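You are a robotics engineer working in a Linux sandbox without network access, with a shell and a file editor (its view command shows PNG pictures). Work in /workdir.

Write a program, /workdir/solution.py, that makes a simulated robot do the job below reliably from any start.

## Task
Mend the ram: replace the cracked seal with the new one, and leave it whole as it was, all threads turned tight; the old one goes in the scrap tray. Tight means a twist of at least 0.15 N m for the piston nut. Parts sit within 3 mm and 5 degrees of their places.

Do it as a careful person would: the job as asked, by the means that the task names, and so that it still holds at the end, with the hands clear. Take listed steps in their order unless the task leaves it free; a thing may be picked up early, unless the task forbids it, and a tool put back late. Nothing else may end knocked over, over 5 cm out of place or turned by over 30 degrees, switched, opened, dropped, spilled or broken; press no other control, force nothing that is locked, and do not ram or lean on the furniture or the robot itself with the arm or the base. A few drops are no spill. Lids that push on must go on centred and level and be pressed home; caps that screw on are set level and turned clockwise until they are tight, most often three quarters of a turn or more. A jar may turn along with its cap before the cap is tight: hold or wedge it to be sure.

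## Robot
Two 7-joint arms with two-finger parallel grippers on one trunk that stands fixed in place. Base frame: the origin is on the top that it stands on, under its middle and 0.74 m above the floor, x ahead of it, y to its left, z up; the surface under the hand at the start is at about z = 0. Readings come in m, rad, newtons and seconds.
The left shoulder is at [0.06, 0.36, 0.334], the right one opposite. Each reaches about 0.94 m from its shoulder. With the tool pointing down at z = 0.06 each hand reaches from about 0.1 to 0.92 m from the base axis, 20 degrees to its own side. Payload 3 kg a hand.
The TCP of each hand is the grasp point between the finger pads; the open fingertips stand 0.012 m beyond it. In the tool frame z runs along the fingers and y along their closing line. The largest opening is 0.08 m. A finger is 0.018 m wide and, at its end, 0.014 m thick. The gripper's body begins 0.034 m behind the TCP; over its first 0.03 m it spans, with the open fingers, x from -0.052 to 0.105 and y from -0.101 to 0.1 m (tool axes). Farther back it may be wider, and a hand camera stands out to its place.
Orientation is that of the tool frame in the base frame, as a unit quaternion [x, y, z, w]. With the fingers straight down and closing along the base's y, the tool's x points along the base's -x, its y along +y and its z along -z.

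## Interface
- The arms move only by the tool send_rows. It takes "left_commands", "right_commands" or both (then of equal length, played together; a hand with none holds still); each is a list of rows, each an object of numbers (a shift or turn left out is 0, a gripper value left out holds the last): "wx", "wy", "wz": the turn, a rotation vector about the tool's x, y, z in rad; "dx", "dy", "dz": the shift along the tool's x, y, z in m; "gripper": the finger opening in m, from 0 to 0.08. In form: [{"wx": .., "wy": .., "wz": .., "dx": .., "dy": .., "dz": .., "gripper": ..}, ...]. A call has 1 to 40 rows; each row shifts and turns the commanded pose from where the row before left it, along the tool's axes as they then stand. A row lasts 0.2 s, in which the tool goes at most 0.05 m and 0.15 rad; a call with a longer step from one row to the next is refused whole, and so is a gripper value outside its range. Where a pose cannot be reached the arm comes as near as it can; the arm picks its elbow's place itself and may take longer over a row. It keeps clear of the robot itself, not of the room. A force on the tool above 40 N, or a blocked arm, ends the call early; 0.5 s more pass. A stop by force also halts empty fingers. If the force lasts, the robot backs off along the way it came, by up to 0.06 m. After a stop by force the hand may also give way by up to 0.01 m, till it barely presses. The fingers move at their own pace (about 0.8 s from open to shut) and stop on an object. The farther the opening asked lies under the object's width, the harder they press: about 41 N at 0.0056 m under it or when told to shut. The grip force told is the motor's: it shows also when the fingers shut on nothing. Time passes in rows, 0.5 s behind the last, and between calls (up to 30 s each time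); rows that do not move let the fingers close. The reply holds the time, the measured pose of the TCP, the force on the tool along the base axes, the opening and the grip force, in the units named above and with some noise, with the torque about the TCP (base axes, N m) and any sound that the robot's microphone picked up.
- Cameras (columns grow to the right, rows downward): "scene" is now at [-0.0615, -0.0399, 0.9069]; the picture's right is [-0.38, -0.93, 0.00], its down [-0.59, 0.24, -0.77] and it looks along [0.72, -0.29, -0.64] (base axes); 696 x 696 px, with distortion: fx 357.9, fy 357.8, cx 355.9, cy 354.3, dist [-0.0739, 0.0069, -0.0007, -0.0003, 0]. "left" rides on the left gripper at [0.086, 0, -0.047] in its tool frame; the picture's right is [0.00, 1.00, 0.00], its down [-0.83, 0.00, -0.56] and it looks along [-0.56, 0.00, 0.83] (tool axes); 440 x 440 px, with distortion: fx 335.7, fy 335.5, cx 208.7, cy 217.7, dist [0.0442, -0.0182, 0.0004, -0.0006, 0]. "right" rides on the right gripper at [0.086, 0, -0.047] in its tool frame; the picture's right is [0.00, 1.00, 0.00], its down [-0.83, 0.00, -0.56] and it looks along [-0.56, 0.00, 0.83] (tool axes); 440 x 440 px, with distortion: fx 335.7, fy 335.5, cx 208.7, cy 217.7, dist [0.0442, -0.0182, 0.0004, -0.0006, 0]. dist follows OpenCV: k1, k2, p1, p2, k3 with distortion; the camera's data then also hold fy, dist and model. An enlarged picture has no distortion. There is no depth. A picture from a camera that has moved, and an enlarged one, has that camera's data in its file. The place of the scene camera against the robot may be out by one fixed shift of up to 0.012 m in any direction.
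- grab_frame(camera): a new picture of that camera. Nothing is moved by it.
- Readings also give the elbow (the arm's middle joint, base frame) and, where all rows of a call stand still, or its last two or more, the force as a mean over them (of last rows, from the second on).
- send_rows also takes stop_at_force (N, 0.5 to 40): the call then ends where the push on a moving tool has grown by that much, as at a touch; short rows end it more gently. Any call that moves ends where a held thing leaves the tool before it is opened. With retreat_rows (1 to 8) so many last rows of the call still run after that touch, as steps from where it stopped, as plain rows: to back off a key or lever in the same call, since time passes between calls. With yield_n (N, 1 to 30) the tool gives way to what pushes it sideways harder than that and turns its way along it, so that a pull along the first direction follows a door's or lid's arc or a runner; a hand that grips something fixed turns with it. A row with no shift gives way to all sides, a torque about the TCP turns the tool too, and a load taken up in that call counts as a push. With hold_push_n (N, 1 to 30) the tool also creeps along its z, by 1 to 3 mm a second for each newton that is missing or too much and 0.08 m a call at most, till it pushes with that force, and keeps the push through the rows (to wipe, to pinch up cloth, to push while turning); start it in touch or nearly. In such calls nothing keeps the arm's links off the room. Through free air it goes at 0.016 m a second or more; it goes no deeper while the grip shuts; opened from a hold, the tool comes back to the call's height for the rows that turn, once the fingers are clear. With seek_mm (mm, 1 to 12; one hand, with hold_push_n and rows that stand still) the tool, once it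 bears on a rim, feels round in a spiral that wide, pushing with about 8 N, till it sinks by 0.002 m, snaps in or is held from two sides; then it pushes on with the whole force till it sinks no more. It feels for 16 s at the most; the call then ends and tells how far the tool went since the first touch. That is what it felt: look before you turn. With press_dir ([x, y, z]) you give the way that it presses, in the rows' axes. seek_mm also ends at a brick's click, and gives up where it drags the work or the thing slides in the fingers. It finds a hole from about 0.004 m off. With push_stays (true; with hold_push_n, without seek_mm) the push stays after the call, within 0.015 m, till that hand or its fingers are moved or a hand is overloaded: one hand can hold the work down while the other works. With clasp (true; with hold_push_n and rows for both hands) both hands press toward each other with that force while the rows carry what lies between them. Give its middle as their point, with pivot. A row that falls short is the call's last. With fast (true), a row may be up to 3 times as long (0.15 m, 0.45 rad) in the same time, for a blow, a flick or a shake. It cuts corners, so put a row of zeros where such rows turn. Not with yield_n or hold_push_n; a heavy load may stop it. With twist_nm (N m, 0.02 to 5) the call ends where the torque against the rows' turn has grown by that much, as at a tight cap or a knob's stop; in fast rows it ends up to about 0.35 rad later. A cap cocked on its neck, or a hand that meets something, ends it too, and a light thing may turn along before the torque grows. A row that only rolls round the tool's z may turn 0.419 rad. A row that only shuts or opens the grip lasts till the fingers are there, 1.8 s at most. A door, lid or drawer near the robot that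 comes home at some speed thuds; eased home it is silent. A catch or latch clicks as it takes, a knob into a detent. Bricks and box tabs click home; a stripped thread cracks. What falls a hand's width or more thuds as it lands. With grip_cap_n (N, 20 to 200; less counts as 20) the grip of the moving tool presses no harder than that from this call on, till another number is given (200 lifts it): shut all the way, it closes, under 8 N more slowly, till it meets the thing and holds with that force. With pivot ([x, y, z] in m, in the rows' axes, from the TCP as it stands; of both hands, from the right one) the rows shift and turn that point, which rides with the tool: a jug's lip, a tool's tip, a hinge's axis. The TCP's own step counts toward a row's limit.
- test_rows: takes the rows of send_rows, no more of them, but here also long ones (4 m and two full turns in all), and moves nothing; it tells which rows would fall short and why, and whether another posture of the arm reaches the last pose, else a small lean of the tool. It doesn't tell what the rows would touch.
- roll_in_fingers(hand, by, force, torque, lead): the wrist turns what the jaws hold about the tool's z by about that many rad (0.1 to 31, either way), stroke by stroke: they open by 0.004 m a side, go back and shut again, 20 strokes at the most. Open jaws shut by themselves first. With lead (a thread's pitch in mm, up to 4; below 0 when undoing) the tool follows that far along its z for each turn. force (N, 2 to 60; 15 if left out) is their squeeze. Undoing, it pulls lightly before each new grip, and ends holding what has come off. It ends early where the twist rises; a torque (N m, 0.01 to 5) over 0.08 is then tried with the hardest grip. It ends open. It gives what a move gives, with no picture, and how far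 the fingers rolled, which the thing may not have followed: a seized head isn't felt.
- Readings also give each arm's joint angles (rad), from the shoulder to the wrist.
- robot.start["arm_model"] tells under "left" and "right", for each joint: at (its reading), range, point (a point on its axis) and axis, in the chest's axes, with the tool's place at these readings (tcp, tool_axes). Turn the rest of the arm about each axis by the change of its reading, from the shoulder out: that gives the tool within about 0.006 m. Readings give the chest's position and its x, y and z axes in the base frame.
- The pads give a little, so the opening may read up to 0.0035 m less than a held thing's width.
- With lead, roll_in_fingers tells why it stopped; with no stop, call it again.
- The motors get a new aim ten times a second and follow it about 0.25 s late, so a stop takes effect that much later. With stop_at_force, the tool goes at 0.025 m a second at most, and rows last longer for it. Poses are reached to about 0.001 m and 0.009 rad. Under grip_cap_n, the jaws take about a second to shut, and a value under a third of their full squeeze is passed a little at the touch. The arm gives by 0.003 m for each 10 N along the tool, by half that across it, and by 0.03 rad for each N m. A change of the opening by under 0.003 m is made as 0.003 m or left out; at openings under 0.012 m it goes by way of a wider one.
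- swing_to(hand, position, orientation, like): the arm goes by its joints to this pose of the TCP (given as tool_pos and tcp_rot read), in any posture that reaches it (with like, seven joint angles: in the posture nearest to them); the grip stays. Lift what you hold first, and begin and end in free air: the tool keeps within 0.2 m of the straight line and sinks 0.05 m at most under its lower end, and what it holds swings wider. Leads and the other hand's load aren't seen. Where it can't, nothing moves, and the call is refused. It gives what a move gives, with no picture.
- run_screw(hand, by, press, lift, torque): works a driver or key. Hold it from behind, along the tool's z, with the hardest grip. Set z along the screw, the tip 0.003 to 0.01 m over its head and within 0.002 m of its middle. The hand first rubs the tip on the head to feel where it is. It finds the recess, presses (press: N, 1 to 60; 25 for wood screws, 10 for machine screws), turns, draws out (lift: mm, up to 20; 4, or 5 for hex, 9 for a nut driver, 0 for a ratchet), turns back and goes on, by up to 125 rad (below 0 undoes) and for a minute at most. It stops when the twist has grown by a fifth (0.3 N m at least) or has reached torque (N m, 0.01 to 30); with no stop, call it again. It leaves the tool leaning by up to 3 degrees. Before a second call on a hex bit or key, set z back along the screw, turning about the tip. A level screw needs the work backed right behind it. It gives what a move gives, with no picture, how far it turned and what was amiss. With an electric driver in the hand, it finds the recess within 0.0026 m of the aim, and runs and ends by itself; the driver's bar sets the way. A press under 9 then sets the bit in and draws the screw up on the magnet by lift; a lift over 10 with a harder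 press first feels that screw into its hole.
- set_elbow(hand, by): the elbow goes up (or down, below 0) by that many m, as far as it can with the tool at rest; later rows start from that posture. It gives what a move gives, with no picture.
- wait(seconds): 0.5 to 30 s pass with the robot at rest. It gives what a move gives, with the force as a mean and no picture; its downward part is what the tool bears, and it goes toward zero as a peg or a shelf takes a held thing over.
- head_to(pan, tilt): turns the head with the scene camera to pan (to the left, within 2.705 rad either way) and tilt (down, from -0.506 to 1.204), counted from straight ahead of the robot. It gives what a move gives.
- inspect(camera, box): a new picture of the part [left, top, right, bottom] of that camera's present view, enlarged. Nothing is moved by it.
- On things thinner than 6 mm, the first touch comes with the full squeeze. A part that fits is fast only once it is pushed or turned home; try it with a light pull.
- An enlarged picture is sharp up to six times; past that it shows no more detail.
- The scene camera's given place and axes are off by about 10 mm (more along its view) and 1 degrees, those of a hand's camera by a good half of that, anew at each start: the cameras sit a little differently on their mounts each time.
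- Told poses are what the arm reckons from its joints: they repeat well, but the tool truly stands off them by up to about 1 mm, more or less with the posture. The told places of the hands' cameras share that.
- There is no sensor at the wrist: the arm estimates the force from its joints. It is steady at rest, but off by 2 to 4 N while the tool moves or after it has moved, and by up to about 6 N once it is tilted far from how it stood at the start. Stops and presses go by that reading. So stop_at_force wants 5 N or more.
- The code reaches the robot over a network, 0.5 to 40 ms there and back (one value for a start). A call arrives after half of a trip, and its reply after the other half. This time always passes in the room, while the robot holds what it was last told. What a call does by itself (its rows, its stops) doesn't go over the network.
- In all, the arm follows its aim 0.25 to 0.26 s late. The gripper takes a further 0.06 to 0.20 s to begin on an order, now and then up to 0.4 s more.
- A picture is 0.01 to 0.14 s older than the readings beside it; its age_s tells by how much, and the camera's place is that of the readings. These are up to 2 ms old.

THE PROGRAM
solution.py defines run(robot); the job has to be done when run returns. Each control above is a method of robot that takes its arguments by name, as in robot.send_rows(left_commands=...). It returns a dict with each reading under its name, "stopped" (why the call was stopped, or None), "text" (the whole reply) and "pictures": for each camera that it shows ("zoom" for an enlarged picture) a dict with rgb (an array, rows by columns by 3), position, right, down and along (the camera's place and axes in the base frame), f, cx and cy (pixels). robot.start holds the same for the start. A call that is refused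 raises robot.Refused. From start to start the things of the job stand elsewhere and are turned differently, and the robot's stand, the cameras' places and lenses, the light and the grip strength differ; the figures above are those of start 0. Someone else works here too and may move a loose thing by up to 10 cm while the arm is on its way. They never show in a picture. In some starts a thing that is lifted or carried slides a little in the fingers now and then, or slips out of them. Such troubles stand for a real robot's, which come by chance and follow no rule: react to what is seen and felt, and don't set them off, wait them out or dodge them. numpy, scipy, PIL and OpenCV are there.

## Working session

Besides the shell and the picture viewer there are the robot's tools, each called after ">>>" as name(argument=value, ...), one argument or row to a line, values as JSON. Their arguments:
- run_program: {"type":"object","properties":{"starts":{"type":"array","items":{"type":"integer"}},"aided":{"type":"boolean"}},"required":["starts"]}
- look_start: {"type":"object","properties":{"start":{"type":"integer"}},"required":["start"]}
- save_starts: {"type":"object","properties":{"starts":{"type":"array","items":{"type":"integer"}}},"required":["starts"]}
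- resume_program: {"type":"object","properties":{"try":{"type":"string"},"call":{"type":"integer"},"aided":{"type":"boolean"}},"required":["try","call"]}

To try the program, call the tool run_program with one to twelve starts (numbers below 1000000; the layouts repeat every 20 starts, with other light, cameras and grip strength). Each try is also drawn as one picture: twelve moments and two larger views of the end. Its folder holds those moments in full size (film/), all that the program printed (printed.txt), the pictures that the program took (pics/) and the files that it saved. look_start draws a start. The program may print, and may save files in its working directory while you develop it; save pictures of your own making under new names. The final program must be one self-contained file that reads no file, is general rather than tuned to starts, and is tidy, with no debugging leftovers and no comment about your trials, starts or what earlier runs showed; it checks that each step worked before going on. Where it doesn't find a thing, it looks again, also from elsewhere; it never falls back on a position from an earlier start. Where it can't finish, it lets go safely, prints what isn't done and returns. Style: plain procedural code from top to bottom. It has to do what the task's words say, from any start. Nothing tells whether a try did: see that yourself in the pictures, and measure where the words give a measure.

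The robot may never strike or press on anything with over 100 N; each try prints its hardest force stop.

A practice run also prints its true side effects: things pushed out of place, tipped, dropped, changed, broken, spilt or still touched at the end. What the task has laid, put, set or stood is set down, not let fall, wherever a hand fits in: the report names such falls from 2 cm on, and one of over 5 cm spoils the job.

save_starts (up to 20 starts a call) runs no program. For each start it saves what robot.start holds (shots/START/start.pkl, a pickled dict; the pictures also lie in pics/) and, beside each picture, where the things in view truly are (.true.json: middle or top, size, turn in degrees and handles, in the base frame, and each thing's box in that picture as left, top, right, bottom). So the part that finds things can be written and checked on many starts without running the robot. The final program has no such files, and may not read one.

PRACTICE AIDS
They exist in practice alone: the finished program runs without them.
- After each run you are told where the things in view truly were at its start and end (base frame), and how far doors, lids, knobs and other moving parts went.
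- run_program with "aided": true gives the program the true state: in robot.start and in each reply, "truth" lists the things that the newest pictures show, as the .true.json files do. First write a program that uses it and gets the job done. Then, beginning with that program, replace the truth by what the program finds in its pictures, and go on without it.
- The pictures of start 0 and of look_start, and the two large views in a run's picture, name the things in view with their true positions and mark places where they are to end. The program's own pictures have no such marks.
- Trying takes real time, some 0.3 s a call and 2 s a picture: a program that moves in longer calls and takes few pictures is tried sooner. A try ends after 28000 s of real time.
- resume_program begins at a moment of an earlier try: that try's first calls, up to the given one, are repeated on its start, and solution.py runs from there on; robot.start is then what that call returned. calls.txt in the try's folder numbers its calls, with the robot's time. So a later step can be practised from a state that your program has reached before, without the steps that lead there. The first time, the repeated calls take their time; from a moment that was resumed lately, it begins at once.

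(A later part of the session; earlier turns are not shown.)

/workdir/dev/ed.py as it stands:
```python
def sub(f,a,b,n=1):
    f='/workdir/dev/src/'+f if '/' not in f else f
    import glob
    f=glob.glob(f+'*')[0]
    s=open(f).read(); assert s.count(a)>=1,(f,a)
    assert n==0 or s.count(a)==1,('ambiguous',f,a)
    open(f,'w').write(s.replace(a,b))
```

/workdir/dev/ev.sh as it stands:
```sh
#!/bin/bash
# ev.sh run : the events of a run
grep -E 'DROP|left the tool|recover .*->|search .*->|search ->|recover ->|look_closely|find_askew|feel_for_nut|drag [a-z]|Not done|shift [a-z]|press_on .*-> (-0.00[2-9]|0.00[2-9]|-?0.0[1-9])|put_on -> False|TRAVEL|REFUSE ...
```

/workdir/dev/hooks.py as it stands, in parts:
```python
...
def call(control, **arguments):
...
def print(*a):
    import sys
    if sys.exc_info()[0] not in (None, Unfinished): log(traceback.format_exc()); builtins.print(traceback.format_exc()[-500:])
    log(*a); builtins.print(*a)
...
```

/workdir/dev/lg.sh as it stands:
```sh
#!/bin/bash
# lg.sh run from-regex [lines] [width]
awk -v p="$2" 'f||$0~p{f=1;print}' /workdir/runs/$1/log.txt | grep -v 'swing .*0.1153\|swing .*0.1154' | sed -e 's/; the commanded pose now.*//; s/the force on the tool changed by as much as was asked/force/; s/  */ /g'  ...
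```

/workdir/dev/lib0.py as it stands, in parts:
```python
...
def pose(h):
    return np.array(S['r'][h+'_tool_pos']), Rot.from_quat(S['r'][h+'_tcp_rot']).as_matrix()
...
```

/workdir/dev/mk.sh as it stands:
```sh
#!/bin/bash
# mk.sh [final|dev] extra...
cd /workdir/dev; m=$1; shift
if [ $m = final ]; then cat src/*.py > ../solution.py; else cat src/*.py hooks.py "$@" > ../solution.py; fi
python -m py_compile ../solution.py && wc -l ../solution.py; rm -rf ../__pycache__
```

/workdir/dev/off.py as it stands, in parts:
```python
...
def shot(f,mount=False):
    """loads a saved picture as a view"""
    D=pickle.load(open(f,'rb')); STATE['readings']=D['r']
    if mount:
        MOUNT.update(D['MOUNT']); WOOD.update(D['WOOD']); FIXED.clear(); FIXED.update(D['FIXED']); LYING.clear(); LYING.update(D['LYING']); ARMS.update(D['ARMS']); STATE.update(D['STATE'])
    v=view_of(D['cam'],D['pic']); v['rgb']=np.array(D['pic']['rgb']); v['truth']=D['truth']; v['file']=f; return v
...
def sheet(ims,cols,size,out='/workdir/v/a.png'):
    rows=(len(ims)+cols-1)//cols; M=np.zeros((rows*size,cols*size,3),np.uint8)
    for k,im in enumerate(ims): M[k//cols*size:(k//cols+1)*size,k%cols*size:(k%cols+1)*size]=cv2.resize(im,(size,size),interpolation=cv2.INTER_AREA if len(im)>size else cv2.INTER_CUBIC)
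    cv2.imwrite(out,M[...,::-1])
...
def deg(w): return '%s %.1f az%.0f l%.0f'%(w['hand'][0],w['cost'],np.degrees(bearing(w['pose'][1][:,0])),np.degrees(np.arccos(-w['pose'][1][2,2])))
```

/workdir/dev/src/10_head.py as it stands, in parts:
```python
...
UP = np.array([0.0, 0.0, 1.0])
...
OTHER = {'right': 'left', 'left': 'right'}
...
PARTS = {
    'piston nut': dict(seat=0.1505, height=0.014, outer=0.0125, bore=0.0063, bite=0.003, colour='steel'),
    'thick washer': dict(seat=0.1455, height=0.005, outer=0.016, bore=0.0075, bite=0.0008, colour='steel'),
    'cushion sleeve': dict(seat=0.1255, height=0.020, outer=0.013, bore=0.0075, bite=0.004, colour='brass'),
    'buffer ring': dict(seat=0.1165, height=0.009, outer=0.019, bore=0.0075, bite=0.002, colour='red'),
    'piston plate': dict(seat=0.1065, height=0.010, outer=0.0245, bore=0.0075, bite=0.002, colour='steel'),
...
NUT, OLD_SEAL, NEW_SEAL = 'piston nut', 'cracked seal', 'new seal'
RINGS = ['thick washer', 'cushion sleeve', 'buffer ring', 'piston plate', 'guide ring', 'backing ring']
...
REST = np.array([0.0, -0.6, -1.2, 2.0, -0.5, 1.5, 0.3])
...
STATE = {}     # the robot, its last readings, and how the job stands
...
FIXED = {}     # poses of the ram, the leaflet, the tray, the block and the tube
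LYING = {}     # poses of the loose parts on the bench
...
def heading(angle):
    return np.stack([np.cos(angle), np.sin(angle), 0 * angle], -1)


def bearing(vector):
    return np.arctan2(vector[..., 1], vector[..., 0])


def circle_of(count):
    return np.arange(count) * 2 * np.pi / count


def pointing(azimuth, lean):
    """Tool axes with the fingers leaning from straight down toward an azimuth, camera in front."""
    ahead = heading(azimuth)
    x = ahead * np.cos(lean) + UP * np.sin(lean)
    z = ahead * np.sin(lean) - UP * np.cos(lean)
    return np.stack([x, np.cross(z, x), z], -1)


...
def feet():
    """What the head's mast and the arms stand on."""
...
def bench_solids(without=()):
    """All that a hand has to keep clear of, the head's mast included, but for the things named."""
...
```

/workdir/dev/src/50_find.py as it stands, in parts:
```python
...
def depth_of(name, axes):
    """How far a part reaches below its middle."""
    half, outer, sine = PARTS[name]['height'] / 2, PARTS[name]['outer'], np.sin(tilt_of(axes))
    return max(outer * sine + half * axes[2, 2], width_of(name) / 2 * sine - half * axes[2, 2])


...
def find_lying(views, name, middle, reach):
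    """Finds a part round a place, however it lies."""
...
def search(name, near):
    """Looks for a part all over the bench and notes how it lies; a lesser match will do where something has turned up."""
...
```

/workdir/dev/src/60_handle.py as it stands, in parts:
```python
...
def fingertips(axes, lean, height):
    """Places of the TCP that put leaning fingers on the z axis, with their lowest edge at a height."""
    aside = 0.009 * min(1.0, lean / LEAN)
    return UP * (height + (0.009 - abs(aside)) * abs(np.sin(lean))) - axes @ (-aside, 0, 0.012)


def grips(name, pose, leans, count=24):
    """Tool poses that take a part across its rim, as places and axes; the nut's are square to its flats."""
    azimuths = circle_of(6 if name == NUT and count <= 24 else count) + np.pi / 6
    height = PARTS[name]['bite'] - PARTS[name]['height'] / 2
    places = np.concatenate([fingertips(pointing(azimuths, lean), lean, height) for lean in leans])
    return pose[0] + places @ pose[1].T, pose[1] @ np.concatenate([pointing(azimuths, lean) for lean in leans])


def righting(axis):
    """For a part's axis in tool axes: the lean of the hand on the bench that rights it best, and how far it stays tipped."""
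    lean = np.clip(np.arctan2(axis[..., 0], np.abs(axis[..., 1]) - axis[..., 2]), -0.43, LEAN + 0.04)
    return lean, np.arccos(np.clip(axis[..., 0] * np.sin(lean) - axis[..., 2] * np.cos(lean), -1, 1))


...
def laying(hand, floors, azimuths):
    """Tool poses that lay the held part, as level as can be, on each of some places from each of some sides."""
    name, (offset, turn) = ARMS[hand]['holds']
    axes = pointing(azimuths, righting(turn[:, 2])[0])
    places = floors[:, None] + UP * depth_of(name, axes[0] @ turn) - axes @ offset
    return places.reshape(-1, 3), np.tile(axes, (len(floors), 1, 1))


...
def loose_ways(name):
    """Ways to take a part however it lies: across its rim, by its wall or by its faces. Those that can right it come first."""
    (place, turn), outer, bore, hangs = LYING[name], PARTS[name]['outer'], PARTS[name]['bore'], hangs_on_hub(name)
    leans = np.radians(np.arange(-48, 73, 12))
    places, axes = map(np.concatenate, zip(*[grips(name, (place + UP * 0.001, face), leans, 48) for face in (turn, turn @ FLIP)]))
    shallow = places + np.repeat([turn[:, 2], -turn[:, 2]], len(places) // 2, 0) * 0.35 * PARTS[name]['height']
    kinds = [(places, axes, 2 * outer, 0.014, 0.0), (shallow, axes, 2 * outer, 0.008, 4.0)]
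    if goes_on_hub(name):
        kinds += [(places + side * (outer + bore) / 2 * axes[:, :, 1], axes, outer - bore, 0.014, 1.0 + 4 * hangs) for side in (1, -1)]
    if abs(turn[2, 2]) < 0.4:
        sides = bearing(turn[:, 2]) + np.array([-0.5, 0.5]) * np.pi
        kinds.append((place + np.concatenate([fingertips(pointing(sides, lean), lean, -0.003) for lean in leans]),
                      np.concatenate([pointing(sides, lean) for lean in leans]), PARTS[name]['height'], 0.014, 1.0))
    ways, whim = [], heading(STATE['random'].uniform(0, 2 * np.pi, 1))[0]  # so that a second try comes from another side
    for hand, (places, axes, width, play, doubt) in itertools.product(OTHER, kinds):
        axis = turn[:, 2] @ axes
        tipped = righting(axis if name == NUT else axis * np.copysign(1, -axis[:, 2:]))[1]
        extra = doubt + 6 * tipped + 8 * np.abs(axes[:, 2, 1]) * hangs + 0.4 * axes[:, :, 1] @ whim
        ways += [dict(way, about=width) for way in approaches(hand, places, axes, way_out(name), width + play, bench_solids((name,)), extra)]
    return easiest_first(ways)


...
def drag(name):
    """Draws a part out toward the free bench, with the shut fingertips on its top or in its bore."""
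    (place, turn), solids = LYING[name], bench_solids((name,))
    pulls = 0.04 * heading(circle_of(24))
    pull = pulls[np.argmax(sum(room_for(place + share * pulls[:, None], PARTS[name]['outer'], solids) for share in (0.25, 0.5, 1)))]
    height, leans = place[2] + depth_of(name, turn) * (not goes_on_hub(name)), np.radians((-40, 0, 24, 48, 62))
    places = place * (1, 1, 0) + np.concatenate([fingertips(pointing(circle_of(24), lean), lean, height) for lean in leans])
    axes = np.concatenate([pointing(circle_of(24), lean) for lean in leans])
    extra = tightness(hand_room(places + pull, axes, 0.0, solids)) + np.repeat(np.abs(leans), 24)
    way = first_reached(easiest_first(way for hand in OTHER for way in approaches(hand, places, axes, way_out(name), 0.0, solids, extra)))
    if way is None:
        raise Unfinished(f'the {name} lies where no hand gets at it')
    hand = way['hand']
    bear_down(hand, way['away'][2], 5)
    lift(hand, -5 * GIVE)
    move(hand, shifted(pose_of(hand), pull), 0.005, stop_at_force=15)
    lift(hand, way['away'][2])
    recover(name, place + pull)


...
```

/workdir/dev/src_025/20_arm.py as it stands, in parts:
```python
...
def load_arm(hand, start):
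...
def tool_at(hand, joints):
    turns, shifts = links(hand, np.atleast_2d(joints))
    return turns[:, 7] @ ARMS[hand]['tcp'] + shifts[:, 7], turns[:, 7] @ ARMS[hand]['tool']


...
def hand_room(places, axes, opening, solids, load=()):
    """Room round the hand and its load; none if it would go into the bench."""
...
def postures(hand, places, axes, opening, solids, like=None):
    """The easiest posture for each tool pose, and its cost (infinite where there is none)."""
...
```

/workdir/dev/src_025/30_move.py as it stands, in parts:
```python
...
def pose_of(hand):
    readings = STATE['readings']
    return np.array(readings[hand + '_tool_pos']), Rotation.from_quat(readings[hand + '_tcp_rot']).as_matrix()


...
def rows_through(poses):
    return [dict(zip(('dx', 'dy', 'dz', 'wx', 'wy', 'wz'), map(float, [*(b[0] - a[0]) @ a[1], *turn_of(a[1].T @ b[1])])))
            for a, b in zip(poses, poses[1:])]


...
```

```bash
cd /workdir && dev/lg.sh 027_start9 '1248.0' 70 250
```

```text
[ 729.3] find_flat (#73) backing ring [0.3002 0.1254 0.003 ] -> (0.8663 ([0.3014 0.1248 0.003 ] tilt0)) TRUE [0.3, 0.126, 0.003] y-120.0 t0 
[ 729.3] set_down <left c3.2 az-150 l48 [0.3028 0.1266 0.0168]> 0.0000 -> True 8s
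[ 729.3] park -> True p[0.3023 0.1265 0.0671] op0.059 F[-0.4, -0.8, 0.2] 13s
[ 729.3] strip -> None TRUE [0.3, 0.126, 0.003] y-120.0 t0 31s
[ 729.3] strip cracked seal @386
[ 729.3] pull_off cracked seal @386
[ 735.2] swing left ([0.1151 0.8478 0.4065] tilt174) -> True p[0.1143 0.8477 0.4066] op0.065 F[-0.5, 1.1, 1.7] 
[ 741.4] first_reached (<right c2.9 az90 l70 [ 0.2904 -0.2087 0.0626]>) -> <right c2.9 az90 l70 [ 0.2904 -0.2087 0.0626]> 7s
[ 749.4] swing left ([ 0.2912 -0.1956 0.1975] tilt122) -> True p[ 0.2915 -0.1954 0.1983] op0.065 F[-0.9, -0.3, 1.4] 5s
[ 770.0] close_on left cracked seal ([ 0.2911 -0.2012 0.087 ] tilt0) -> True TRUE [0.291, -0.2, 0.087] y-90.0 t0 p[ 0.291 -0.1958 0.098 ] op0.0502 F[-1.2, -1.5, 3.5] 49s
[ 781.5] swing right ([ 0.115 -0.8476 0.4066] tilt174) -> True p[ 0.1147 -0.8476 0.4067] op0.0701 F[-1.0, -0.6, 0.9] 4s
[ 781.5] pull_off -> left TRUE [0.29, -0.199, 0.186] y-91.0 t38 103s
[ 781.5] tray_grip -> (left 0.2793) 3s
[ 781.5] park left (left 0.2793) @421
[ 787.8] first_reached (<left c3.9 az-90 l50 [0.4 0.1288 0.02 ]> <left c4.3 az-60 l50 [0.3981 0.1283 0.02 ]> ..75) -> <left c3.9 az-90 l50 [0.4 0.1288 0.02 ]> 7s
[ 791.4] #426 send_rows: stopped in row 4 (left hand): force
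[ 792.9] #427 send_rows: stopped in row 5 (left hand): force
[ 795.8] bear_down left 0.0140 5 -> -0.0004 TRUE [0.399, 0.126, 0.009] y-91.0 t9 p[0.4 0.1291 0.0197] op0.0502 F[0.4, 0.5, 0.5] 6s
[ 798.0] find_flat (#75) cracked seal [0.4 0.1252 0.005 ] -> (0.8523 ([0.3997 0.1244 0.005 ] tilt0)) TRUE [0.399, 0.126, 0.005] y-91.0 t0 
[ 798.0] set_down <left c3.9 az-90 l50 [0.4 0.1288 0.02 ]> 0.0000 -> True 11s
[ 798.0] park -> True p[0.3993 0.129 0.0697] op0.06 F[-1.7, -2.1, 2.2] 18s
[ 798.0] strip -> None TRUE [0.399, 0.126, 0.005] y-91.0 t0 125s
[ 798.0] scrap_old_seal @432
[ 798.0] tray_grip -> (left 0.2793) 
[ 798.0] pick cracked seal (<left c0.4 az150 l16 [0.4001 0.1242 0.0165]> <left c0.4 az165 l16 [0.4002 0.1243 0.0165]> ..18) @432
[ 805.7] first_reached (<left c0.4 az150 l16 [0.4001 0.1242 0.0165]> <left c0.4 az165 l16 [0.4002 0.1243 0.0165]> ..18) -> <left c0.4 az150 l16 [0.4001 0.1242 0.0165]> 5s
[ 805.7] find_flat (#76) cracked seal [0.3997 0.1244 0.005 ] -> (0.7737 ([0.4 0.1247 0.005 ] tilt0)) TRUE [0.399, 0.126, 0.005] y-91.0 t0 
[ 814.1] close_on left cracked seal ([0.4 0.1247 0.005 ] tilt0) -> True TRUE [0.399, 0.126, 0.005] y-91.0 t0 p[0.4001 0.125 0.0156] op0.0499 F[-0.6, -0.1, 2.5] 5s
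[ 815.6] pick -> left TRUE [0.399, 0.125, 0.056] y-91.0 t1 13s
[ 815.6] over_tray left @445
[ 821.4] first_reached (<left c2.3 az-145 l16 [ 0.3463 -0.3844 0.0196]> <left c2.3 az-145 l16 [ 0.3364 -0.3913 0.0196]> ..26) -> <left c2.3 az-145 l16 [ 0.3463 -0.3844 0.0196]> 7s
[ 821.4] over_tray -> <left c2.3 az-145 l16 [ 0.3463 -0.3844 0.0196]> TRUE [0.346, -0.386, 0.1] y-26.0 t0 p[ 0.3469 -0.3853 0.111 ] op0.0499 F[0.9, -1.1, 2.8] 8s
[ 822.9] #450 send_rows: heard: thud
[ 824.2] DROP over tray
[ 828.1] set_down <left c2.3 az-145 l16 [ 0.3463 -0.3844 0.0196]> 0.0040 -> False 
[ 828.1] recover cracked seal [ 0.347 -0.3841 0.0336] @452
[ 830.5] search cracked seal [ 0.347 -0.3841 0.0336] @454
[ 837.8] swing left ([0.1151 0.8478 0.4065] tilt174) -> True p[0.1145 0.8476 0.4063] op0.0799 F[-0.7, 1.6, 2.5] 5s
[ 855.9] swing left ([ 0.3187 -0.367 0.1777] tilt170) -> True p[ 0.3187 -0.3674 0.178 ] op0.0799 F[-0.7, 0.7, 1.7] 3s
[ 856.9] find_flat (#79 #80) cracked seal [ 0.3468 -0.3865 0.005 ] -> (0.7832 ([ 0.3485 -0.3877 0.0051] tilt0)) TRUE [0.346, -0.386, 0.009] y-25.0 t0 
[ 856.9] find_lying (#79 #80) cracked seal [ 0.3542 -0.3875 0.007 ] -> (0.9231 ([ 0.3476 -0.3868 0.0103] tilt1)) TRUE [0.346, -0.386, 0.009] y-25.0 t0 
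[ 856.9] look_closely cracked seal [ 0.3542 -0.3875 0.007 ] -> (0.9231 ([ 0.3476 -0.3868 0.0103] tilt1)) TRUE [0.346, -0.386, 0.009] y-25.0 t0 15s
[ 856.9] search -> None TRUE [0.346, -0.386, 0.009] y-25.0 t0 22s
[ 856.9] recover -> None TRUE [0.346, -0.386, 0.009] y-25.0 t0 24s
[ 856.9] tray_grip -> (left 0.2793) 
[ 856.9] pick cracked seal (<left c2.0 az-150 l15 [ 0.3479 -0.3868 0.0219]> <left c2.0 az-135 l15 [ 0.3478 -0.3867 0.0219]> ..5) @471
[ 868.4] first_reached (<left c2.0 az-150 l15 [ 0.3479 -0.3868 0.0219]> <left c2.0 az-135 l15 [ 0.3478 -0.3867 0.0219]> ..5) -> <left c2.0 az-150 l15 [ 0.3479 -0.3868 0.0219]> 7s
[ 868.4] find_flat (#81) cracked seal [ 0.3476 -0.3868 0.0103] -> (0.8789 ([ 0.348 -0.3865 0.0103] tilt0)) TRUE [0.346, -0.386, 0.009] y-25.0 t0 
[ 873.9] close_on left cracked seal ([ 0.348 -0.3865 0.0103] tilt1) -> True TRUE [0.347, -0.387, 0.009] y-26.0 t0 p[ 0.3482 -0.3867 0.0217] op0.0494 F[-1.8, 1.2, 2.0] 3s
[ 875.4] pick -> left TRUE [0.347, -0.387, 0.06] y-26.0 t1 13s
[ 875.4] over_tray left @481
[ 878.5] DROP cracked seal at [ 0.3487 -0.3868 0.0727] TRUE [0.344, -0.382, 0.009] y-24.0 t0
[ 878.5] TRAVEL FAILED left [ 0.3469 -0.3869 0.1105] [ 1.2487 1.119 -0.1939 0.9035 0.5008 1.1179 1.5599] at [ 0.3471 -0.3867 0.1101] [ 1.169 1.107 -0.038 0.918 0.347 1.087 1.611]
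[ 878.5] first_reached (<left c1.6 az-145 l16 [ 0.3469 -0.3869 0.0205]> <left c1.6 az-145 l16 [ 0.3371 -0.3938 0.0205]> ..22) -> None 
[ 878.5] over_tray -> None p[ 0.3471 -0.3867 0.1101] op0.0 F[-0.4, -0.6, 0.8] 
[ 878.5] recover cracked seal [ 0.3471 -0.3867 0.1101] @484
[ 888.8] find_askew cracked seal -> None TRUE [0.344, -0.382, 0.009] y-24.0 t0 6s
[ 892.2] first_reached (<left c0.1 az-165 l48 [ 0.294 -0.2003 0.0992]> <left c0.1 az-180 l48 [ 0.2941 -0.201 0.0992]> ..17) -> <left c0.1 az-165 l48 [ 0.294 -0.2003 0.0992]> 
[ 905.9] bear_down left 0.0908 15 -> -0.0045 p[ 0.2951 -0.2 0.1023] op0.041 F[-1.5, 0.5, 3.5] 6s
[ 908.0] press_on left cracked seal 15 -> -0.0045 TRUE [0.344, -0.382, 0.009] y-24.0 t0 p[ 0.2942 -0.2007 0.2061] op0.041 F[-2.0, -1.2, 1.5] 8s
[ 908.0] search cracked seal [ 0.3471 -0.3867 0.1101] @505
[ 913.4] swing left ([0.1151 0.8478 0.4065] tilt174) -> True p[0.1159 0.8472 0.4063] op0.041 F[-0.1, -0.7, 2.1] 4s
[ 922.4] swing left ([ 0.3393 -0.3433 0.1777] tilt170) -> True p[ 0.339 -0.3431 0.1773] op0.041 F[-0.3, -1.2, 1.5] 5s
[ 928.8] find_flat (#86 #87) cracked seal [ 0.3455 -0.3857 0.005 ] -> (0.7422 ([ 0.3449 -0.3848 0.0051] tilt0)) TRUE [0.344, -0.382, 0.009] y-24.0 t0 
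[ 928.8] find_lying (#86 #87) cracked seal [ 0.3499 -0.3829 0.007 ] -> (0.9171 ([ 0.345 -0.3829 0.0107] tilt0)) TRUE [0.344, -0.382, 0.009] y-24.0 t0 
[ 928.8] look_closely cracked seal [ 0.3499 -0.3829 0.007 ] -> (0.9171 ([ 0.345 -0.3829 0.0107] tilt0)) TRUE [0.344, -0.382, 0.009] y-24.0 t0 13s
[ 928.8] search -> None TRUE [0.344, -0.382, 0.009] y-24.0 t0 18s
[ 928.8] recover -> None TRUE [0.344, -0.382, 0.009] y-24.0 t0 37s
[ 928.8] tray_grip -> (left 0.2793) 
[ 928.8] pick cracked seal (<left c2.3 az-150 l16 [ 0.3453 -0.3827 0.0222]> <left c2.8 az15 l16 [ 0.3446 -0.383 0.0222]> ..4) @521
```

```bash
cd /workdir && dev/ev.sh 027_start9 | sed -n 1,60p | tail -42; dev/lg.sh 027_start9 'shift piston plate' 30 260
```

```text
[632.6] recover -> None TRUE [0.383, -0.086, 0.005] y-100.0 t0
[824.2] DROP over tray
[856.9] look_closely cracked seal [0.354 -0.387 0.007 ] -> (0.923 ([0.347 -0.386 0.010] tilt1)) TRUE [0.346, -0.386, 0.009] y-25.0 t0
[856.9] recover -> None TRUE [0.346, -0.386, 0.009] y-25.0 t0
[878.5] DROP cracked seal at [0.348 -0.386 0.072] TRUE [0.344, -0.382, 0.009] y-24.0 t0
[888.8] find_askew cracked seal -> None TRUE [0.344, -0.382, 0.009] y-24.0 t0
[908.0] press_on left cracked seal 15 -> -0.004 TRUE [0.344, -0.382, 0.009] y-24.0 t0
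[928.8] look_closely cracked seal [0.349 -0.382 0.007 ] -> (0.917 ([0.345 -0.382 0.010] tilt0)) TRUE [0.344, -0.382, 0.009] y-24.0 t0
[928.8] recover -> None TRUE [0.344, -0.382, 0.009] y-24.0 t0
[1036.0] DROP over rod backing ring [-0.003 -0. 0. ] TRUE [0.283, -0.203, 0.105] y-111.0 t29
[1038.2] put_on -> False TRUE [0.283, -0.203, 0.105] y-111.0 t29
[1047.0] find_askew backing ring -> ([0.284 -0.203 0.106] tilt29) TRUE [0.283, -0.203, 0.105] y-111.0 t29
[1047.0] recover -> None TRUE [0.283, -0.203, 0.105] y-111.0 t29
[1047.0] shift backing ring (left 0.837) @614
[1201.2] DROP over rod piston plate [-0.002 -0.002 0. ] TRUE [0.182, -0.307, 0.005] y-118.0 t0
[1203.5] put_on -> False TRUE [0.182, -0.307, 0.005] y-118.0 t0
[1220.7] press_on left piston plate 15 -> -0.004 TRUE [0.182, -0.307, 0.005] y-118.0 t0
[1248.0] look_closely piston plate [0.178 -0.304 0.007 ] -> (0.950 ([0.183 -0.308 0.005 ] tilt0)) TRUE [0.182, -0.307, 0.005] y-118.0 t0
[1248.0] recover -> None TRUE [0.182, -0.307, 0.005] y-118.0 t0
[1248.0] shift piston plate (left 0.837) @771
[1264.5] REFUSED swing_to it found no way there; nothing moved
[1264.5] REFUSED swing_to it found no way there; nothing moved
[1286.6] REFUSED swing_to it found no way there; nothing moved
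[1286.6] REFUSED swing_to it found no way there; nothing moved
[1286.6] REFUSED swing_to it found no way there; nothing moved
[1289.2] REFUSED swing_to it found no way there; nothing moved
[1306.0] pick -> None TRUE [0.182, -0.307, 0.005] y-118.0 t0
[1306.0] shift piston plate (left 0.837) @801
[1315.0] REFUSED swing_to it found no way there; nothing moved
[1315.8] REFUSED swing_to it found no way there; nothing moved
[1341.8] REFUSED swing_to it found no way there; nothing moved
[1341.8] REFUSED swing_to it found no way there; nothing moved
[1344.9] REFUSED swing_to it found no way there; nothing moved
[1344.9] REFUSED swing_to it found no way there; nothing moved
[1366.5] pick -> None TRUE [0.182, -0.307, 0.005] y-118.0 t0
[1366.5] shift piston plate (left 0.837) @837
[1376.6] REFUSED swing_to it found no way there; nothing moved
[1380.1] REFUSED swing_to it found no way there; nothing moved
[1402.6] REFUSED swing_to it found no way there; nothing moved
[1402.6] REFUSED swing_to it found no way there; nothing moved
[1402.6] REFUSED swing_to it found no way there; nothing moved
[1402.6] REFUSED swing_to it found no way there; nothing moved
[1248.0] shift piston plate (left 0.8378) @771
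[1248.0] pick piston plate (<left c4.2 az53 l12 [ 0.1835 -0.3084 0.0166]> <left c5.0 az158 l36 [ 0.1848 -0.3093 0.018 ]> ..9) @771
[1264.5] REFUSED swing_to it found no way there; nothing moved
[1264.5] REFUSED swing_to it found no way there; nothing moved
[1264.5] swing left ([ 0.1835 -0.3084 0.0666] tilt168) -> False p[ 0.2368 -0.2968 0.2151] op0.0626 F[-0.3, -1.2, 1.7] 7s
[1264.5] TRAVEL FAILED left [ 0.1835 -0.3084 0.0666] [ 0.9837 0.7717 0.4072 1.7826 -0.2216 0.5169 -0.7724] at [ 0.2368 -0.2968 0.2151] [ 0.586 0.52 0.735 1.97 -0.674 0.426 -1.265]
[1269.8] #779 test_rows: left hand would fall short: row 2, 3, 4 (row 2: the arm would meet the robot's body; short by 0.028 m and 0.0 rad; no clear posture reaches the last pose from here; it does with the tool turned by [-0.384, 0.157, 0.314] rad about the b
[1269.8] swing left ([ 0.1848 -0.3093 0.068 ] tilt144) -> False p[ 0.1849 -0.3087 0.1683] op0.0626 F[-0.6, 1.2, 4.6] 5s
[1269.8] TRAVEL FAILED left [ 0.1848 -0.3093 0.068 ] [1.2477 1.029 0.0172 1.1477 0.4554 1.4196 0.6916] at [ 0.1849 -0.3087 0.1683] [1.223 0.867 0.044 1.18 0.435 1.532 0.75 ]
[1276.8] swing left ([0.1151 0.8478 0.4065] tilt174) -> True p[0.1148 0.8461 0.4065] op0.0626 F[0.8, -0.2, 3.8] 6s
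[1286.6] REFUSED swing_to it found no way there; nothing moved
[1286.6] REFUSED swing_to it found no way there; nothing moved
[1286.6] swing right ([ 0.1836 -0.3086 0.0666] tilt168) -> False p[ 0.2819 -0.388 0.1533] op0.0629 F[-1.8, -0.9, -0.7] 8s
[1286.6] TRAVEL FAILED right [ 0.1836 -0.3086 0.0666] [ 1.2593 0.329 -1.1087 2.9291 -2.3989 -0.3619 -0.985 ] at [ 0.2819 -0.388 0.1533] [ 1.855 0.433 -1.993 2.794 -2.677 -0.503 -0.712]
[1286.6] REFUSED swing_to it found no way there; nothing moved
[1289.2] REFUSED swing_to it found no way there; nothing moved
[1289.2] swing right ([ 0.1835 -0.3084 0.0666] tilt168) -> False p[ 0.2643 -0.4195 0.1397] op0.0629 F[-1.2, -0.7, -0.8] 
[1289.2] TRAVEL FAILED right [ 0.1835 -0.3084 0.0666] [ 1.5438 0.3737 -1.2601 2.9459 -2.3878 -0.3397 -1.3865] at [ 0.2643 -0.4195 0.1397] [ 1.515 0.492 -1.813 2.798 -2.574 -0.541 -1.459]
[1294.2] swing right ([ 0.115 -0.8476 0.4066] tilt174) -> True p[ 0.1149 -0.8475 0.4062] op0.0629 F[-1.1, -1.4, -0.2] 4s
[1306.0] #801 test_rows: left hand would fall short: row 2, 3, 4 (row 2: the arm would meet the robot's body; short by 0.029 m and 0.0 rad; no clear posture reaches the last pose from here)
[1306.0] swing left ([ 0.1837 -0.3071 0.0715] tilt144) -> False p[ 0.1839 -0.3072 0.1718] op0.0566 F[0.6, -0.7, 2.2] 9s
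[1306.0] TRAVEL FAILED left [ 0.1837 -0.3071 0.0715] [ 0.7254 0.8788 0.5351 1.9253 -0.9512 -0.0604 -3.0192] at [ 0.1839 -0.3072 0.1718] [ 0.464 0.761 0.859 2.014 -0.911 0.143 -3.067]
[1306.0] first_reached (<left c4.2 az53 l12 [ 0.1835 -0.3084 0.0166]> <left c5.0 az158 l36 [ 0.1848 -0.3093 0.018 ]> ..9) -> None 53s
[1306.0] pick -> None TRUE [0.182, -0.307, 0.005] y-118.0 t0 53s
[1306.0] shift -> None TRUE [0.182, -0.307, 0.005] y-118.0 t0 57s
[1306.0] shift piston plate (left 0.8378) @801
[1306.0] pick piston plate (<left c4.2 az53 l12 [ 0.1835 -0.3084 0.0166]> <left c5.0 az158 l36 [ 0.1848 -0.3093 0.018 ]> ..9) @801
[1315.0] REFUSED swing_to it found no way there; nothing moved
[1315.8] REFUSED swing_to it found no way there; nothing moved
[1315.8] swing left ([ 0.1835 -0.3084 0.0666] tilt168) -> False p[ 0.212 -0.3272 0.211 ] op0.0626 F[0.8, -1.5, 2.1] 5s
```

```bash
cd /workdir && cp -r dev/src dev/src_027 && python - <<'E'
exec(open('dev/ed.py').read())
sub('60','''    if abs(turn[2, 2]) < 0.4:
        sides = bearing(turn[:, 2]) + np.array([-0.5, 0.5]) * np.pi
        kinds.append((place + np.concatenate([fingertips(pointing(sides, lean), lean, -0.003) for lean in leans]),
                      np.concatenate([pointing(sides, lean) for lean in leans]), PARTS[name]['height'], 0.014, 1.0))
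''','''    if abs(turn[2, 2]) < 0.4:
        for sides, width in ((circle_of(2), 2 * outer), (circle_of(2) + np.pi / 2, PARTS[name]['height'])):
            places, axes = fingers_at(bearing(turn[:, 2]) + np.add.outer(sides, (-0.2, 0, 0.2)).ravel(), leans, -0.005)
            kinds.append((place + places, axes, width, 0.014, np.tile((1.0, 0.0, 1.0), 2 * len(leans))))
''')
sub('60','''def grips(name, pose, leans, count=24):
    """Tool poses that take a part across its rim, as places and axes; the nut's are square to its flats."""
    azimuths = circle_of(6 if name == NUT and count <= 24 else count) + np.pi / 6
    height = PARTS[name]['bite'] - PARTS[name]['height'] / 2
    places = np.concatenate([fingertips(pointing(azimuths, lean), lean, height) for lean in leans])
    return pose[0] + places @ pose[1].T, pose[1] @ np.concatenate([pointing(azimuths, lean) for lean in leans])
''','''def fingers_at(azimuths, leans, height):
    """The same for some azimuths at each of some leans, as places and axes."""
    return (np.concatenate([fingertips(pointing(azimuths, lean), lean, height) for lean in leans]),
            np.concatenate([pointing(azimuths, lean) for lean in leans]))


def grips(name, pose, leans, count=24):
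    """Tool poses that take a part across its rim; the nut's are square to its flats."""
    azimuths = circle_of(6 if name == NUT and count <= 24 else count) + np.pi / 6
    places, axes = fingers_at(azimuths, leans, PARTS[name]['bite'] - PARTS[name]['height'] / 2)
    return pose[0] + places @ pose[1].T, pose[1] @ axes
''')
sub('60','''    places = place * (1, 1, 0) + np.concatenate([fingertips(pointing(circle_of(24), lean), lean, height) for lean in leans])
    axes = np.concatenate([pointing(circle_of(24), lean) for lean in leans])
''','''    places, axes = fingers_at(circle_of(24), leans, height)
    places += place * (1, 1, 0)
''')
sub('60','''    axes = pointing(azimuths, righting(turn[:, 2])[0])
    places = floors[:, None] + UP * depth_of(name, axes[0] @ turn) - axes @ offset
''','''    tips, axes = fingers_at(azimuths, [righting(turn[:, 2])[0]], 0.0)
    places = UP * depth_of(name, axes[0] @ turn) - axes @ offset
    places = floors[:, None] + places + UP * max(0, tips[0, 2] - places[0, 2])
''')
E
ls runs/027_start17/*.pkl | tail -4; ls runs/027_start8/*.pkl | tail -3; ls runs/027_start9/*.pkl | tail -3
cat > dev/t50.py <<'E'
exec(open('/workdir/dev/off.py').read())
def state(run):
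    f=sorted(glob.glob(f'/workdir/runs/{run}/s*.pkl'))[-1]; v=shot(f,True); STATE['random']=np.random.default_rng(0); return v
for run,place,az in (('027_start8',(0.45,-0.168,0.0115),122),('027_start17',(0.335,-0.097,0.0115),None)):
    v=state(run)
    V=[shot(f,True) for f in sorted(glob.glob(f'/workdir/runs/{run}/s*.pkl'))[-2:]]
    LYING.pop(NUT,None)
    q,p=find_lying(V,NUT,np.array(place) if az is None else np.array([0.348,-0.376,0.01]),0.05); LYING[NUT]=p
    print(run,q,p[0],np.degrees(bearing(p[1][:,2])),{k:(x[0],round(np.degrees(bearing(x[1][:,0])))) for k,x in FIXED.items()})
    W=loose_ways(NUT); print(len(W),[deg(w)+' %.3f'%w['about'] for w in W[:8]])
    if az is None: sheet([x['rgb'] for x in V],2,600)
E
python dev/t50.py
```

```text
runs/027_start17/s104_aim_at_rod.pkl
runs/027_start17/s105_overview.pkl
runs/027_start17/s106_views_of.pkl
runs/027_start17/s107_views_of.pkl
runs/027_start8/s132_overview.pkl
runs/027_start8/s133_views_of.pkl
runs/027_start8/s134_views_of.pkl
runs/027_start9/s109_overview.pkl
runs/027_start9/s110_views_of.pkl
runs/027_start9/s111_views_of.pkl
027_start8 0.8454545454545455 [ 0.349 -0.376  0.012] -152.4547432686455 {'ram': (array([ 0.277, -0.219,  0.   ]), 135), 'leaflet': (array([ 0.425, -0.033,  0.   ]), -36), 'tray': (array([ 0.562, -0.456,  0.   ]), 126), 'block': (array([ 0.038, -0.164,  0.   ]), -28), 'tube': (array([ 0.876, -0.296,  0.   ]), 132)}
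157 ['r 4.8 az-152 l31 0.025', 'r 5.1 az-152 l24 0.025', 'l 6.2 az-152 l0 0.025', 'r 6.2 az-141 l24 0.025', 'l 6.4 az-152 l12 0.025', 'r 6.7 az-152 l12 0.025', 'l 6.8 az-164 l0 0.025', 'l 7.0 az-152 l12 0.025']
027_start17 0.925531914893617 [ 0.336 -0.098  0.011] -166.6989635245106 {'ram': (array([ 0.276, -0.22 , -0.   ]), 135), 'leaflet': (array([ 0.383, -0.09 ,  0.   ]), -28), 'tray': (array([ 0.354, -0.476,  0.   ]), 167), 'block': (array([ 0.102, -0.056,  0.   ]), -63), 'tube': (array([ 0.884, -0.304,  0.   ]), 124)}
0 []
```

View /workdir/v/a.png

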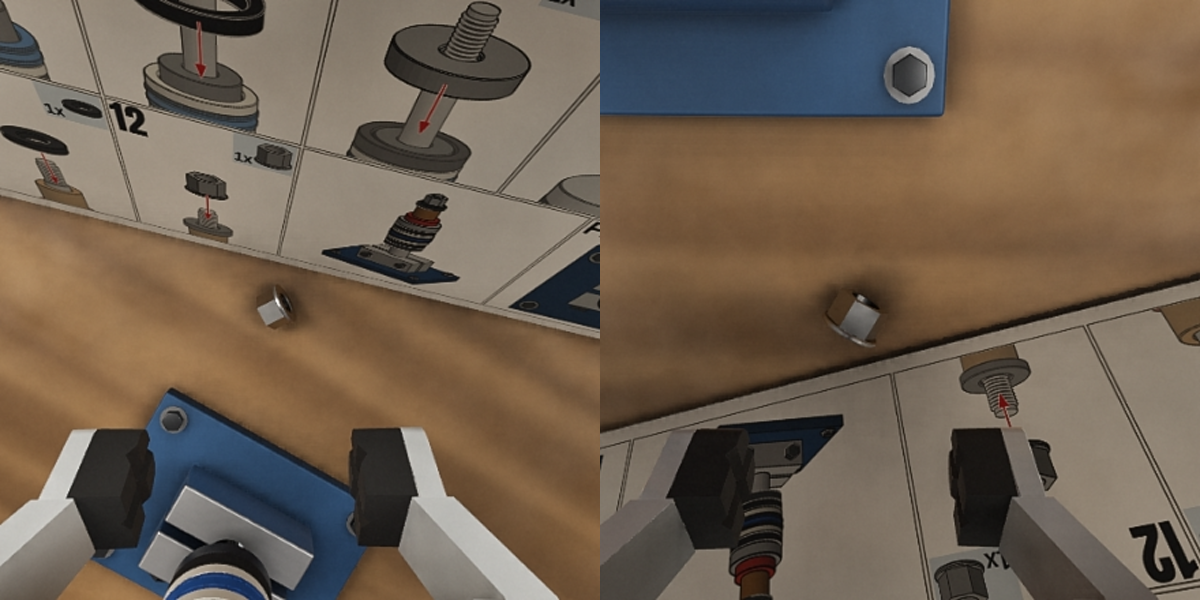

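```bash
cd /workdir && cat > dev/t51.py <<'E'
exec(open('/workdir/dev/off.py').read())
f=sorted(glob.glob(f'/workdir/runs/027_start17/s*.pkl'))[-1]; v=shot(f,True)
place=np.array([0.336,-0.098,0.0115]); solids=bench_solids((NUT,))
az=circle_of(48)
for h,op in ((-0.005,0.039),(0.012,0.0)):
  for lean in range(-36,61,6):
    P,A=fingers_at(az,[np.radians(lean)],h); r=hand_room(P+place,A,op,solids)
    c=[postures(hd,P+place,A,op,solids)[1] for hd in OTHER]
    print(h,lean,'best room %.4f at az %.0f'%(r.max(),np.degrees(az[r.argmax()])),[int(np.isfinite(x).sum()) for x in c])
E
python dev/t51.py
```

```text
-0.005 -36 best room -1.0000 at az 0 [0, 0]
-0.005 -30 best room -0.0070 at az 210 [0, 0]
-0.005 -24 best room -0.0021 at az 218 [0, 0]
-0.005 -18 best room -0.0010 at az 262 [0, 0]
-0.005 -12 best room -0.0016 at az 225 [0, 0]
-0.005 -6 best room -0.0017 at az 225 [0, 0]
-0.005 0 best room -0.0048 at az 240 [0, 0]
-0.005 6 best room -0.0110 at az 240 [0, 0]
-0.005 12 best room -0.0170 at az 240 [0, 0]
-0.005 18 best room -0.0140 at az 30 [0, 0]
-0.005 24 best room -0.0057 at az 90 [0, 0]
-0.005 30 best room 0.0028 at az 60 [0, 0]
-0.005 36 best room -0.0058 at az 30 [0, 0]
-0.005 42 best room -0.0061 at az 38 [0, 0]
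-0.005 48 best room -0.0153 at az 38 [0, 0]
-0.005 54 best room -0.0145 at az 60 [0, 0]
-0.005 60 best room -1.0000 at az 0 [0, 0]
0.012 -36 best room -0.0023 at az 210 [0, 0]
0.012 -30 best room 0.0009 at az 210 [0, 0]
0.012 -24 best room 0.0037 at az 262 [3, 3]
0.012 -18 best room 0.0036 at az 218 [3, 2]
0.012 -12 best room 0.0029 at az 262 [2, 2]
0.012 -6 best room 0.0032 at az 225 [1, 1]
0.012 0 best room 0.0009 at az 225 [1, 1]
0.012 6 best room -0.0036 at az 240 [0, 0]
0.012 12 best room -0.0095 at az 240 [0, 0]
0.012 18 best room -0.0065 at az 30 [0, 0]
0.012 24 best room 0.0018 at az 90 [2, 2]
0.012 30 best room 0.0012 at az 68 [1, 1]
0.012 36 best room -0.0023 at az 30 [0, 0]
0.012 42 best room -0.0062 at az 30 [0, 0]
0.012 48 best room -0.0083 at az 38 [0, 0]
0.012 54 best room -0.0153 at az 38 [0, 0]
0.012 60 best room -0.0173 at az 60 [0, 0]
```

```bash
cd /workdir && cat > dev/x_body.py <<'E'
def run(robot):
    STATE.update({'robot': robot, 'readings': robot.start, 'on rod': [NUT, *RINGS, OLD_SEAL], 'hand': {}, 'above': 0.0, 'kept free': [], 'random': np.random.default_rng(0)})
    for hand in OTHER: load_arm(hand, robot.start)
    import re
    lean_rest = tool_at('right', REST)
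    for hand in ('left', 'right'):
        call('swing_to', hand=OTHER[hand], position=tool_at(OTHER[hand], REST)[0][0].tolist(), like=REST.tolist(), orientation=Rotation.from_matrix(tool_at(OTHER[hand], REST)[1][0]).as_quat().tolist())
        axis = np.array([0.06, -0.36, 0.0]) if hand == 'left' else np.array([0.06, 0.36, 0.0])
        for side in (25, 75) if hand == 'left' else (-40,):
          out = heading(np.radians(np.array(float(side))))
          for daz, lean in ((180, 0), (0, 0), (90, 0), (180, 36), (180, 48), (0, -24), (135, 36), (90, 48), (30, 12)):
            A = pointing(np.radians(np.array(side + daz * 1.0)), np.radians(lean))
            if hand == 'right' and lean: continue
            P = axis + out * 0.3 + UP * 0.02
            start = pose_of(hand)
            poses = [start, (np.array([0.42, 0.0, 0.3]), pointing(np.radians(np.array(side + daz * 1.0)), 0.0)), (P + UP * 0.15, A), (P, A)] + [(P - out * 0.008 * k, A) for k in range(1, 30)]
            text = call('test_rows', **{hand + '_commands': rows_through(poses)})['text']
            m = re.search(r'fall short: row (\d+)', text)
            k = int(m[1]) if m else len(poses) - 1
            p = poses[k][0]
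            room = hand_room(p[None], A[None], 0.08, [dict(s, margin=0.0) for s in feet()])[0]
            builtins.print(hand, side, daz, lean, 'row', k, 'dist %.3f' % np.linalg.norm((p - axis)[:2]), 'room %.3f' % room, text[text.find('(row'):][:90])
        call('swing_to', hand=OTHER[hand], position=list(robot.start[OTHER[hand] + '_tool_pos']), orientation=[0, 1, 0, 0], like=list(robot.start[OTHER[hand] + '_joint angles']))
E
dev/mk.sh dev x_body.py
```

```text
2198 ../solution.py
```

>>> run_program(
  starts=[0],
  aided=true,
)

```text
start 0: the program ran to its end; ended at 13 s after 25 calls; force stops 0; side effects: none; picture: runs/028_start0/film.png
truly, at the start (base frame, m): piston body middle [0.55, -0.06, 0.083], turned 0.0 degrees; guide ring middle [0.55, -0.06, 0.072], turned 0.0 degrees; backing ring middle [0.55, -0.06, 0.079], turned 0.0 degrees; new seal middle [0.52, -0.183, 0.005], turned -76.0 degrees; backing ring middle [0.55, -0.06, 0.095], turned 0.0 degrees; guide ring middle [0.55, -0.06, 0.102], turned 0.0 degrees; piston plate middle [0.55, -0.06, 0.112], turned 0.0 degrees; buffer ring middle [0.55, -0.06, 0.121], turned 0.0 degrees; cushion sleeve middle [0.55, -0.06, 0.135], turned 0.0 degrees; thick washer middle [0.55, -0.06, 0.148], turned 0.0 degrees; piston nut middle [0.55, -0.06, 0.157], turned 0.0 degrees; cracked seal middle [0.55, -0.06, 0.087], turned 0.0 degrees; ram scrap top [0.828, -0.108, 0.004], turned 26.0 degrees; leaflet middle [0.569, 0.271, 0.133], turned 18.0 degrees
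truly, at the end (base frame, m): piston body middle [0.55, -0.06, 0.083], turned 0.0 degrees; guide ring middle [0.55, -0.06, 0.072], turned 0.0 degrees; backing ring middle [0.55, -0.06, 0.079], turned 0.0 degrees; new seal middle [0.52, -0.183, 0.005], turned -76.0 degrees; backing ring middle [0.55, -0.06, 0.095], turned 0.0 degrees; guide ring middle [0.55, -0.06, 0.102], turned 0.0 degrees; piston plate middle [0.55, -0.06, 0.112], turned 0.0 degrees; buffer ring middle [0.55, -0.06, 0.121], turned 0.0 degrees; cushion sleeve middle [0.55, -0.06, 0.135], turned 0.0 degrees; thick washer middle [0.55, -0.06, 0.148], turned 0.0 degrees; piston nut middle [0.55, -0.06, 0.157], turned 0.0 degrees; cracked seal middle [0.55, -0.06, 0.087], turned 0.0 degrees; ram scrap top [0.828, -0.108, 0.004], turned 26.0 degrees; leaflet middle [0.569, 0.271, 0.133], turned 18.0 degrees
5: the arm would meet the robot's body; short by 0.004 m and 0.0 rad; no clear postu
left 25 180 36 row 22 dist 0.148 room 0.023 (row 22: the arm would meet the robot's body; short by 0.005 m and 0.0 rad; no clear postu
left 25 180 48 row 25 dist 0.124 room 0.018 (row 25: the arm would meet the robot's body; short by 0.008 m and 0.0 rad; no clear postu
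left 25 0 -24 row 25 dist 0.124 room 0.025 (row 25: the arm would meet the robot's body; short by 0.01 m and 0.0 rad; no clear postur
left 25 135 36 row 23 dist 0.140 room 0.026 (row 23: the arm would meet the robot's body; short by 0.005 m and 0.0 rad; no clear postu
left 25 90 48 row 2 dist 0.300 room 0.030 (row 2: the arm is stretched; short by 0.024 m and 0.07 rad; no clear posture reaches the 
left 25 30 12 row 20 dist 0.164 room 0.013 (row 20: the arm would meet the robot's body; short by 0.008 m and 0.0 rad; no clear postu
left 75 180 0 row 2 dist 0.300 room 0.030 (row 2: the arm would meet the robot's body; short by 0.02 m and 0.0 rad; no clear posture
left 75 0 0 row 22 dist 0.148 room 0.021 (row 22: the arm would meet the robot's body; short by 0.008 m and 0.0 rad; no clear postu
left 75 90 0 row 15 dist 0.204 room 0.027 (row 15: the arm would meet the robot's body; short by 0.004 m and 0.0 rad; no clear postu
left 75 180 36 row 3 dist 0.300 room -0.001 (row 3: the arm would meet the robot's body; short by 0.003 m and 0.0 rad; no clear postur
left 75 180 48 row 3 dist 0.300 room -0.001 (row 3: the arm would meet the robot's body; short by 0.012 m and 0.0 rad; no clear postur
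left 75 0 -24 row 25 dist 0.124 room 0.020 (row 25: the arm would meet the robot's body; short by 0.009 m and 0.0 rad; no clear postu
left 75 135 36 row 23 dist 0.140 room 0.018 (row 23: the arm would meet the robot's body; short by 0.003 m and 0.0 rad; no clear postu
left 75 90 48 row 16 dist 0.196 room 0.025 (row 16: the arm would meet the robot's body; short by 0.006 m and 0.0 rad; no clear postu
left 75 30 12 row 20 dist 0.164 room 0.005 (row 20: the arm would meet the other arm; short by 0.008 m and 0.0 rad; no clear posture 
right -40 180 0 row 15 dist 0.204 room 0.023 (row 15: the arm would meet the robot's body; short by 0.011 m and 0.0 rad; no clear postu
right -40 0 0 row 22 dist 0.148 room 0.026 (row 22: the arm would meet the robot's body; short by 0.01 m and 0.0 rad; no clear postur
right -40 90 0 row 1 dist 0.509 room 0.030 (row 1: the arm would meet the robot's body; short by 0.033 m and 0.192 rad; no clear post
```

```bash
cd /workdir && dev/lg.sh 027_start15 'pull_off cracked' 40 260; dev/ev.sh 027_start4 | tail -8;  dev/ev.sh 027_start6 | tail -12
```

```text
[ 685.3] pull_off cracked seal @360
[ 691.9] first_reached (<left c1.2 az15 l70 [ 0.5419 -0.0626 0.0626]>) -> <left c1.2 az15 l70 [ 0.5419 -0.0626 0.0626]> 
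[ 718.4] close_on right cracked seal ([ 0.5499 -0.0607 0.087 ] tilt0) -> True TRUE [0.55, -0.061, 0.087] y0.0 t0 p[ 0.5545 -0.0597 0.0987] op0.0498 F[-0.6, -1.1, -0.2] 33s
[ 745.2] #389 send_rows: left hand out of reach, approached as far as the arm can: row 2 (row 2: the arm would meet the other arm; short by 0.013 m and 0.0 rad)
[ 747.8] #390 send_rows: left hand out of reach, approached as far as the arm can: row 1 (row 1: the arm would meet the other arm; short by 0.025 m and 0.0 rad)
[ 747.8] Not done: the left arm finds no way to its side. Not on the rod: new seal, thick washer, cushion sleeve, buffer ring, piston plate, guide ring, backing ring, piston nut. The cracked seal is not in the scrap tray.
[ 747.8] park right None @390
[ 751.9] #391 send_rows: left hand out of reach, approached as far as the arm can: row 1 (row 1: the arm would meet the other arm; short by 0.025 m and 0.0 rad)
[ 767.8] first_reached (<right c1.7 az120 l50 [ 0.6766 -0.1527 0.0205]> <right c1.8 az150 l50 [ 0.6777 -0.1516 0.0205]> ..186) -> <right c1.7 az120 l50 [ 0.6766 -0.1527 0.0205]> 29s
[ 772.2] #402 send_rows: stopped in row 8 (right hand): force
[ 774.6] bear_down right 0.0139 5 -> 0.0028 TRUE [0.677, -0.154, 0.011] y-73.0 t15 p[ 0.6784 -0.156 0.0232] op0.0494 F[-0.6, -0.5, 1.3] 5s
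[ 776.8] find_flat (#52) cracked seal [ 0.6768 -0.1534 0.005 ] -> (0.8851 ([ 0.6779 -0.1545 0.005 ] tilt0)) TRUE [0.677, -0.154, 0.005] y-72.0 t0 
[ 776.8] set_down <right c1.7 az120 l50 [ 0.6766 -0.1527 0.0205]> 0.0000 -> True 9s
[ 776.8] park -> True p[ 0.676 -0.1529 0.0714] op0.0593 F[0.8, 0.5, 1.5] 39s
[ 783.7] END 929s real 412 calls 52 pictures 58s cpu 293 MB
[708.1] REFUSED swing_to it found no way there; nothing moved
[709.1] REFUSED swing_to it found no way there; nothing moved
[709.1] REFUSED swing_to it found no way there; nothing moved
[710.2] REFUSED swing_to it found no way there; nothing moved
[710.2] REFUSED swing_to it found no way there; nothing moved
[711.2] REFUSED swing_to it found no way there; nothing moved
[711.2] REFUSED swing_to it found no way there; nothing moved
[711.2] Not done: the hands cannot both get at the piston. Not on the rod: new seal, thick washer, cushion sleeve, buffer ring, piston plate, guide ri
[1258.9] find_askew new seal -> None TRUE [0.474, -0.276, 0.055] y-151.0 t0
[1278.6] press_on right new seal 30 -> -0.009 TRUE [0.474, -0.276, 0.055] y-151.0 t0
[1297.7] look_closely new seal [0.551 -0.200 0.007 ] -> (0.000 None) TRUE [0.474, -0.276, 0.055] y-151.0 t0
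[1318.5] look_closely new seal [0.476 0.088 0.007] -> (0.000 None) TRUE [0.474, -0.276, 0.055] y-151.0 t0
[1328.6] look_closely new seal [0.531 0.132 0.007] -> (0.000 None) TRUE [0.474, -0.276, 0.055] y-151.0 t0
[1348.0] look_closely new seal [0.751 -0.231 0.007] -> (0.000 None) TRUE [0.474, -0.276, 0.055] y-151.0 t0
[1357.9] look_closely new seal [0.824 -0.165 0.007 ] -> (0.000 None) TRUE [0.474, -0.276, 0.055] y-151.0 t0
[1381.5] look_closely new seal [0.588 -0.063 0.007 ] -> (0.364 ([0.574 -0.013 0.028] tilt75)) TRUE [0.474, -0.276, 0.055] y-151.0 t0
[1405.3] look_closely new seal [0.646 -0.06 0.007 ] -> (0.300 ([0.622 -0.039 0.027] tilt73)) TRUE [0.474, -0.276, 0.055] y-151.0 t0
[1442.0] look_closely new seal [0.463 -0.061 0.023] -> (0.278 ([0.507 -0.059 0.026] tilt70)) TRUE [0.474, -0.276, 0.055] y-151.0 t0
[1465.4] look_closely new seal [0.552 -0.061 0. ] -> (0.498 ([0.537 -0.017 0.036] tilt90)) TRUE [0.474, -0.276, 0.055] y-151.0 t0
[1710.2] Not done: the new seal is not to be found. Not on the rod: new seal, thick washer, cushion sleeve, buffer ring, piston plate, guide ring, bac
```

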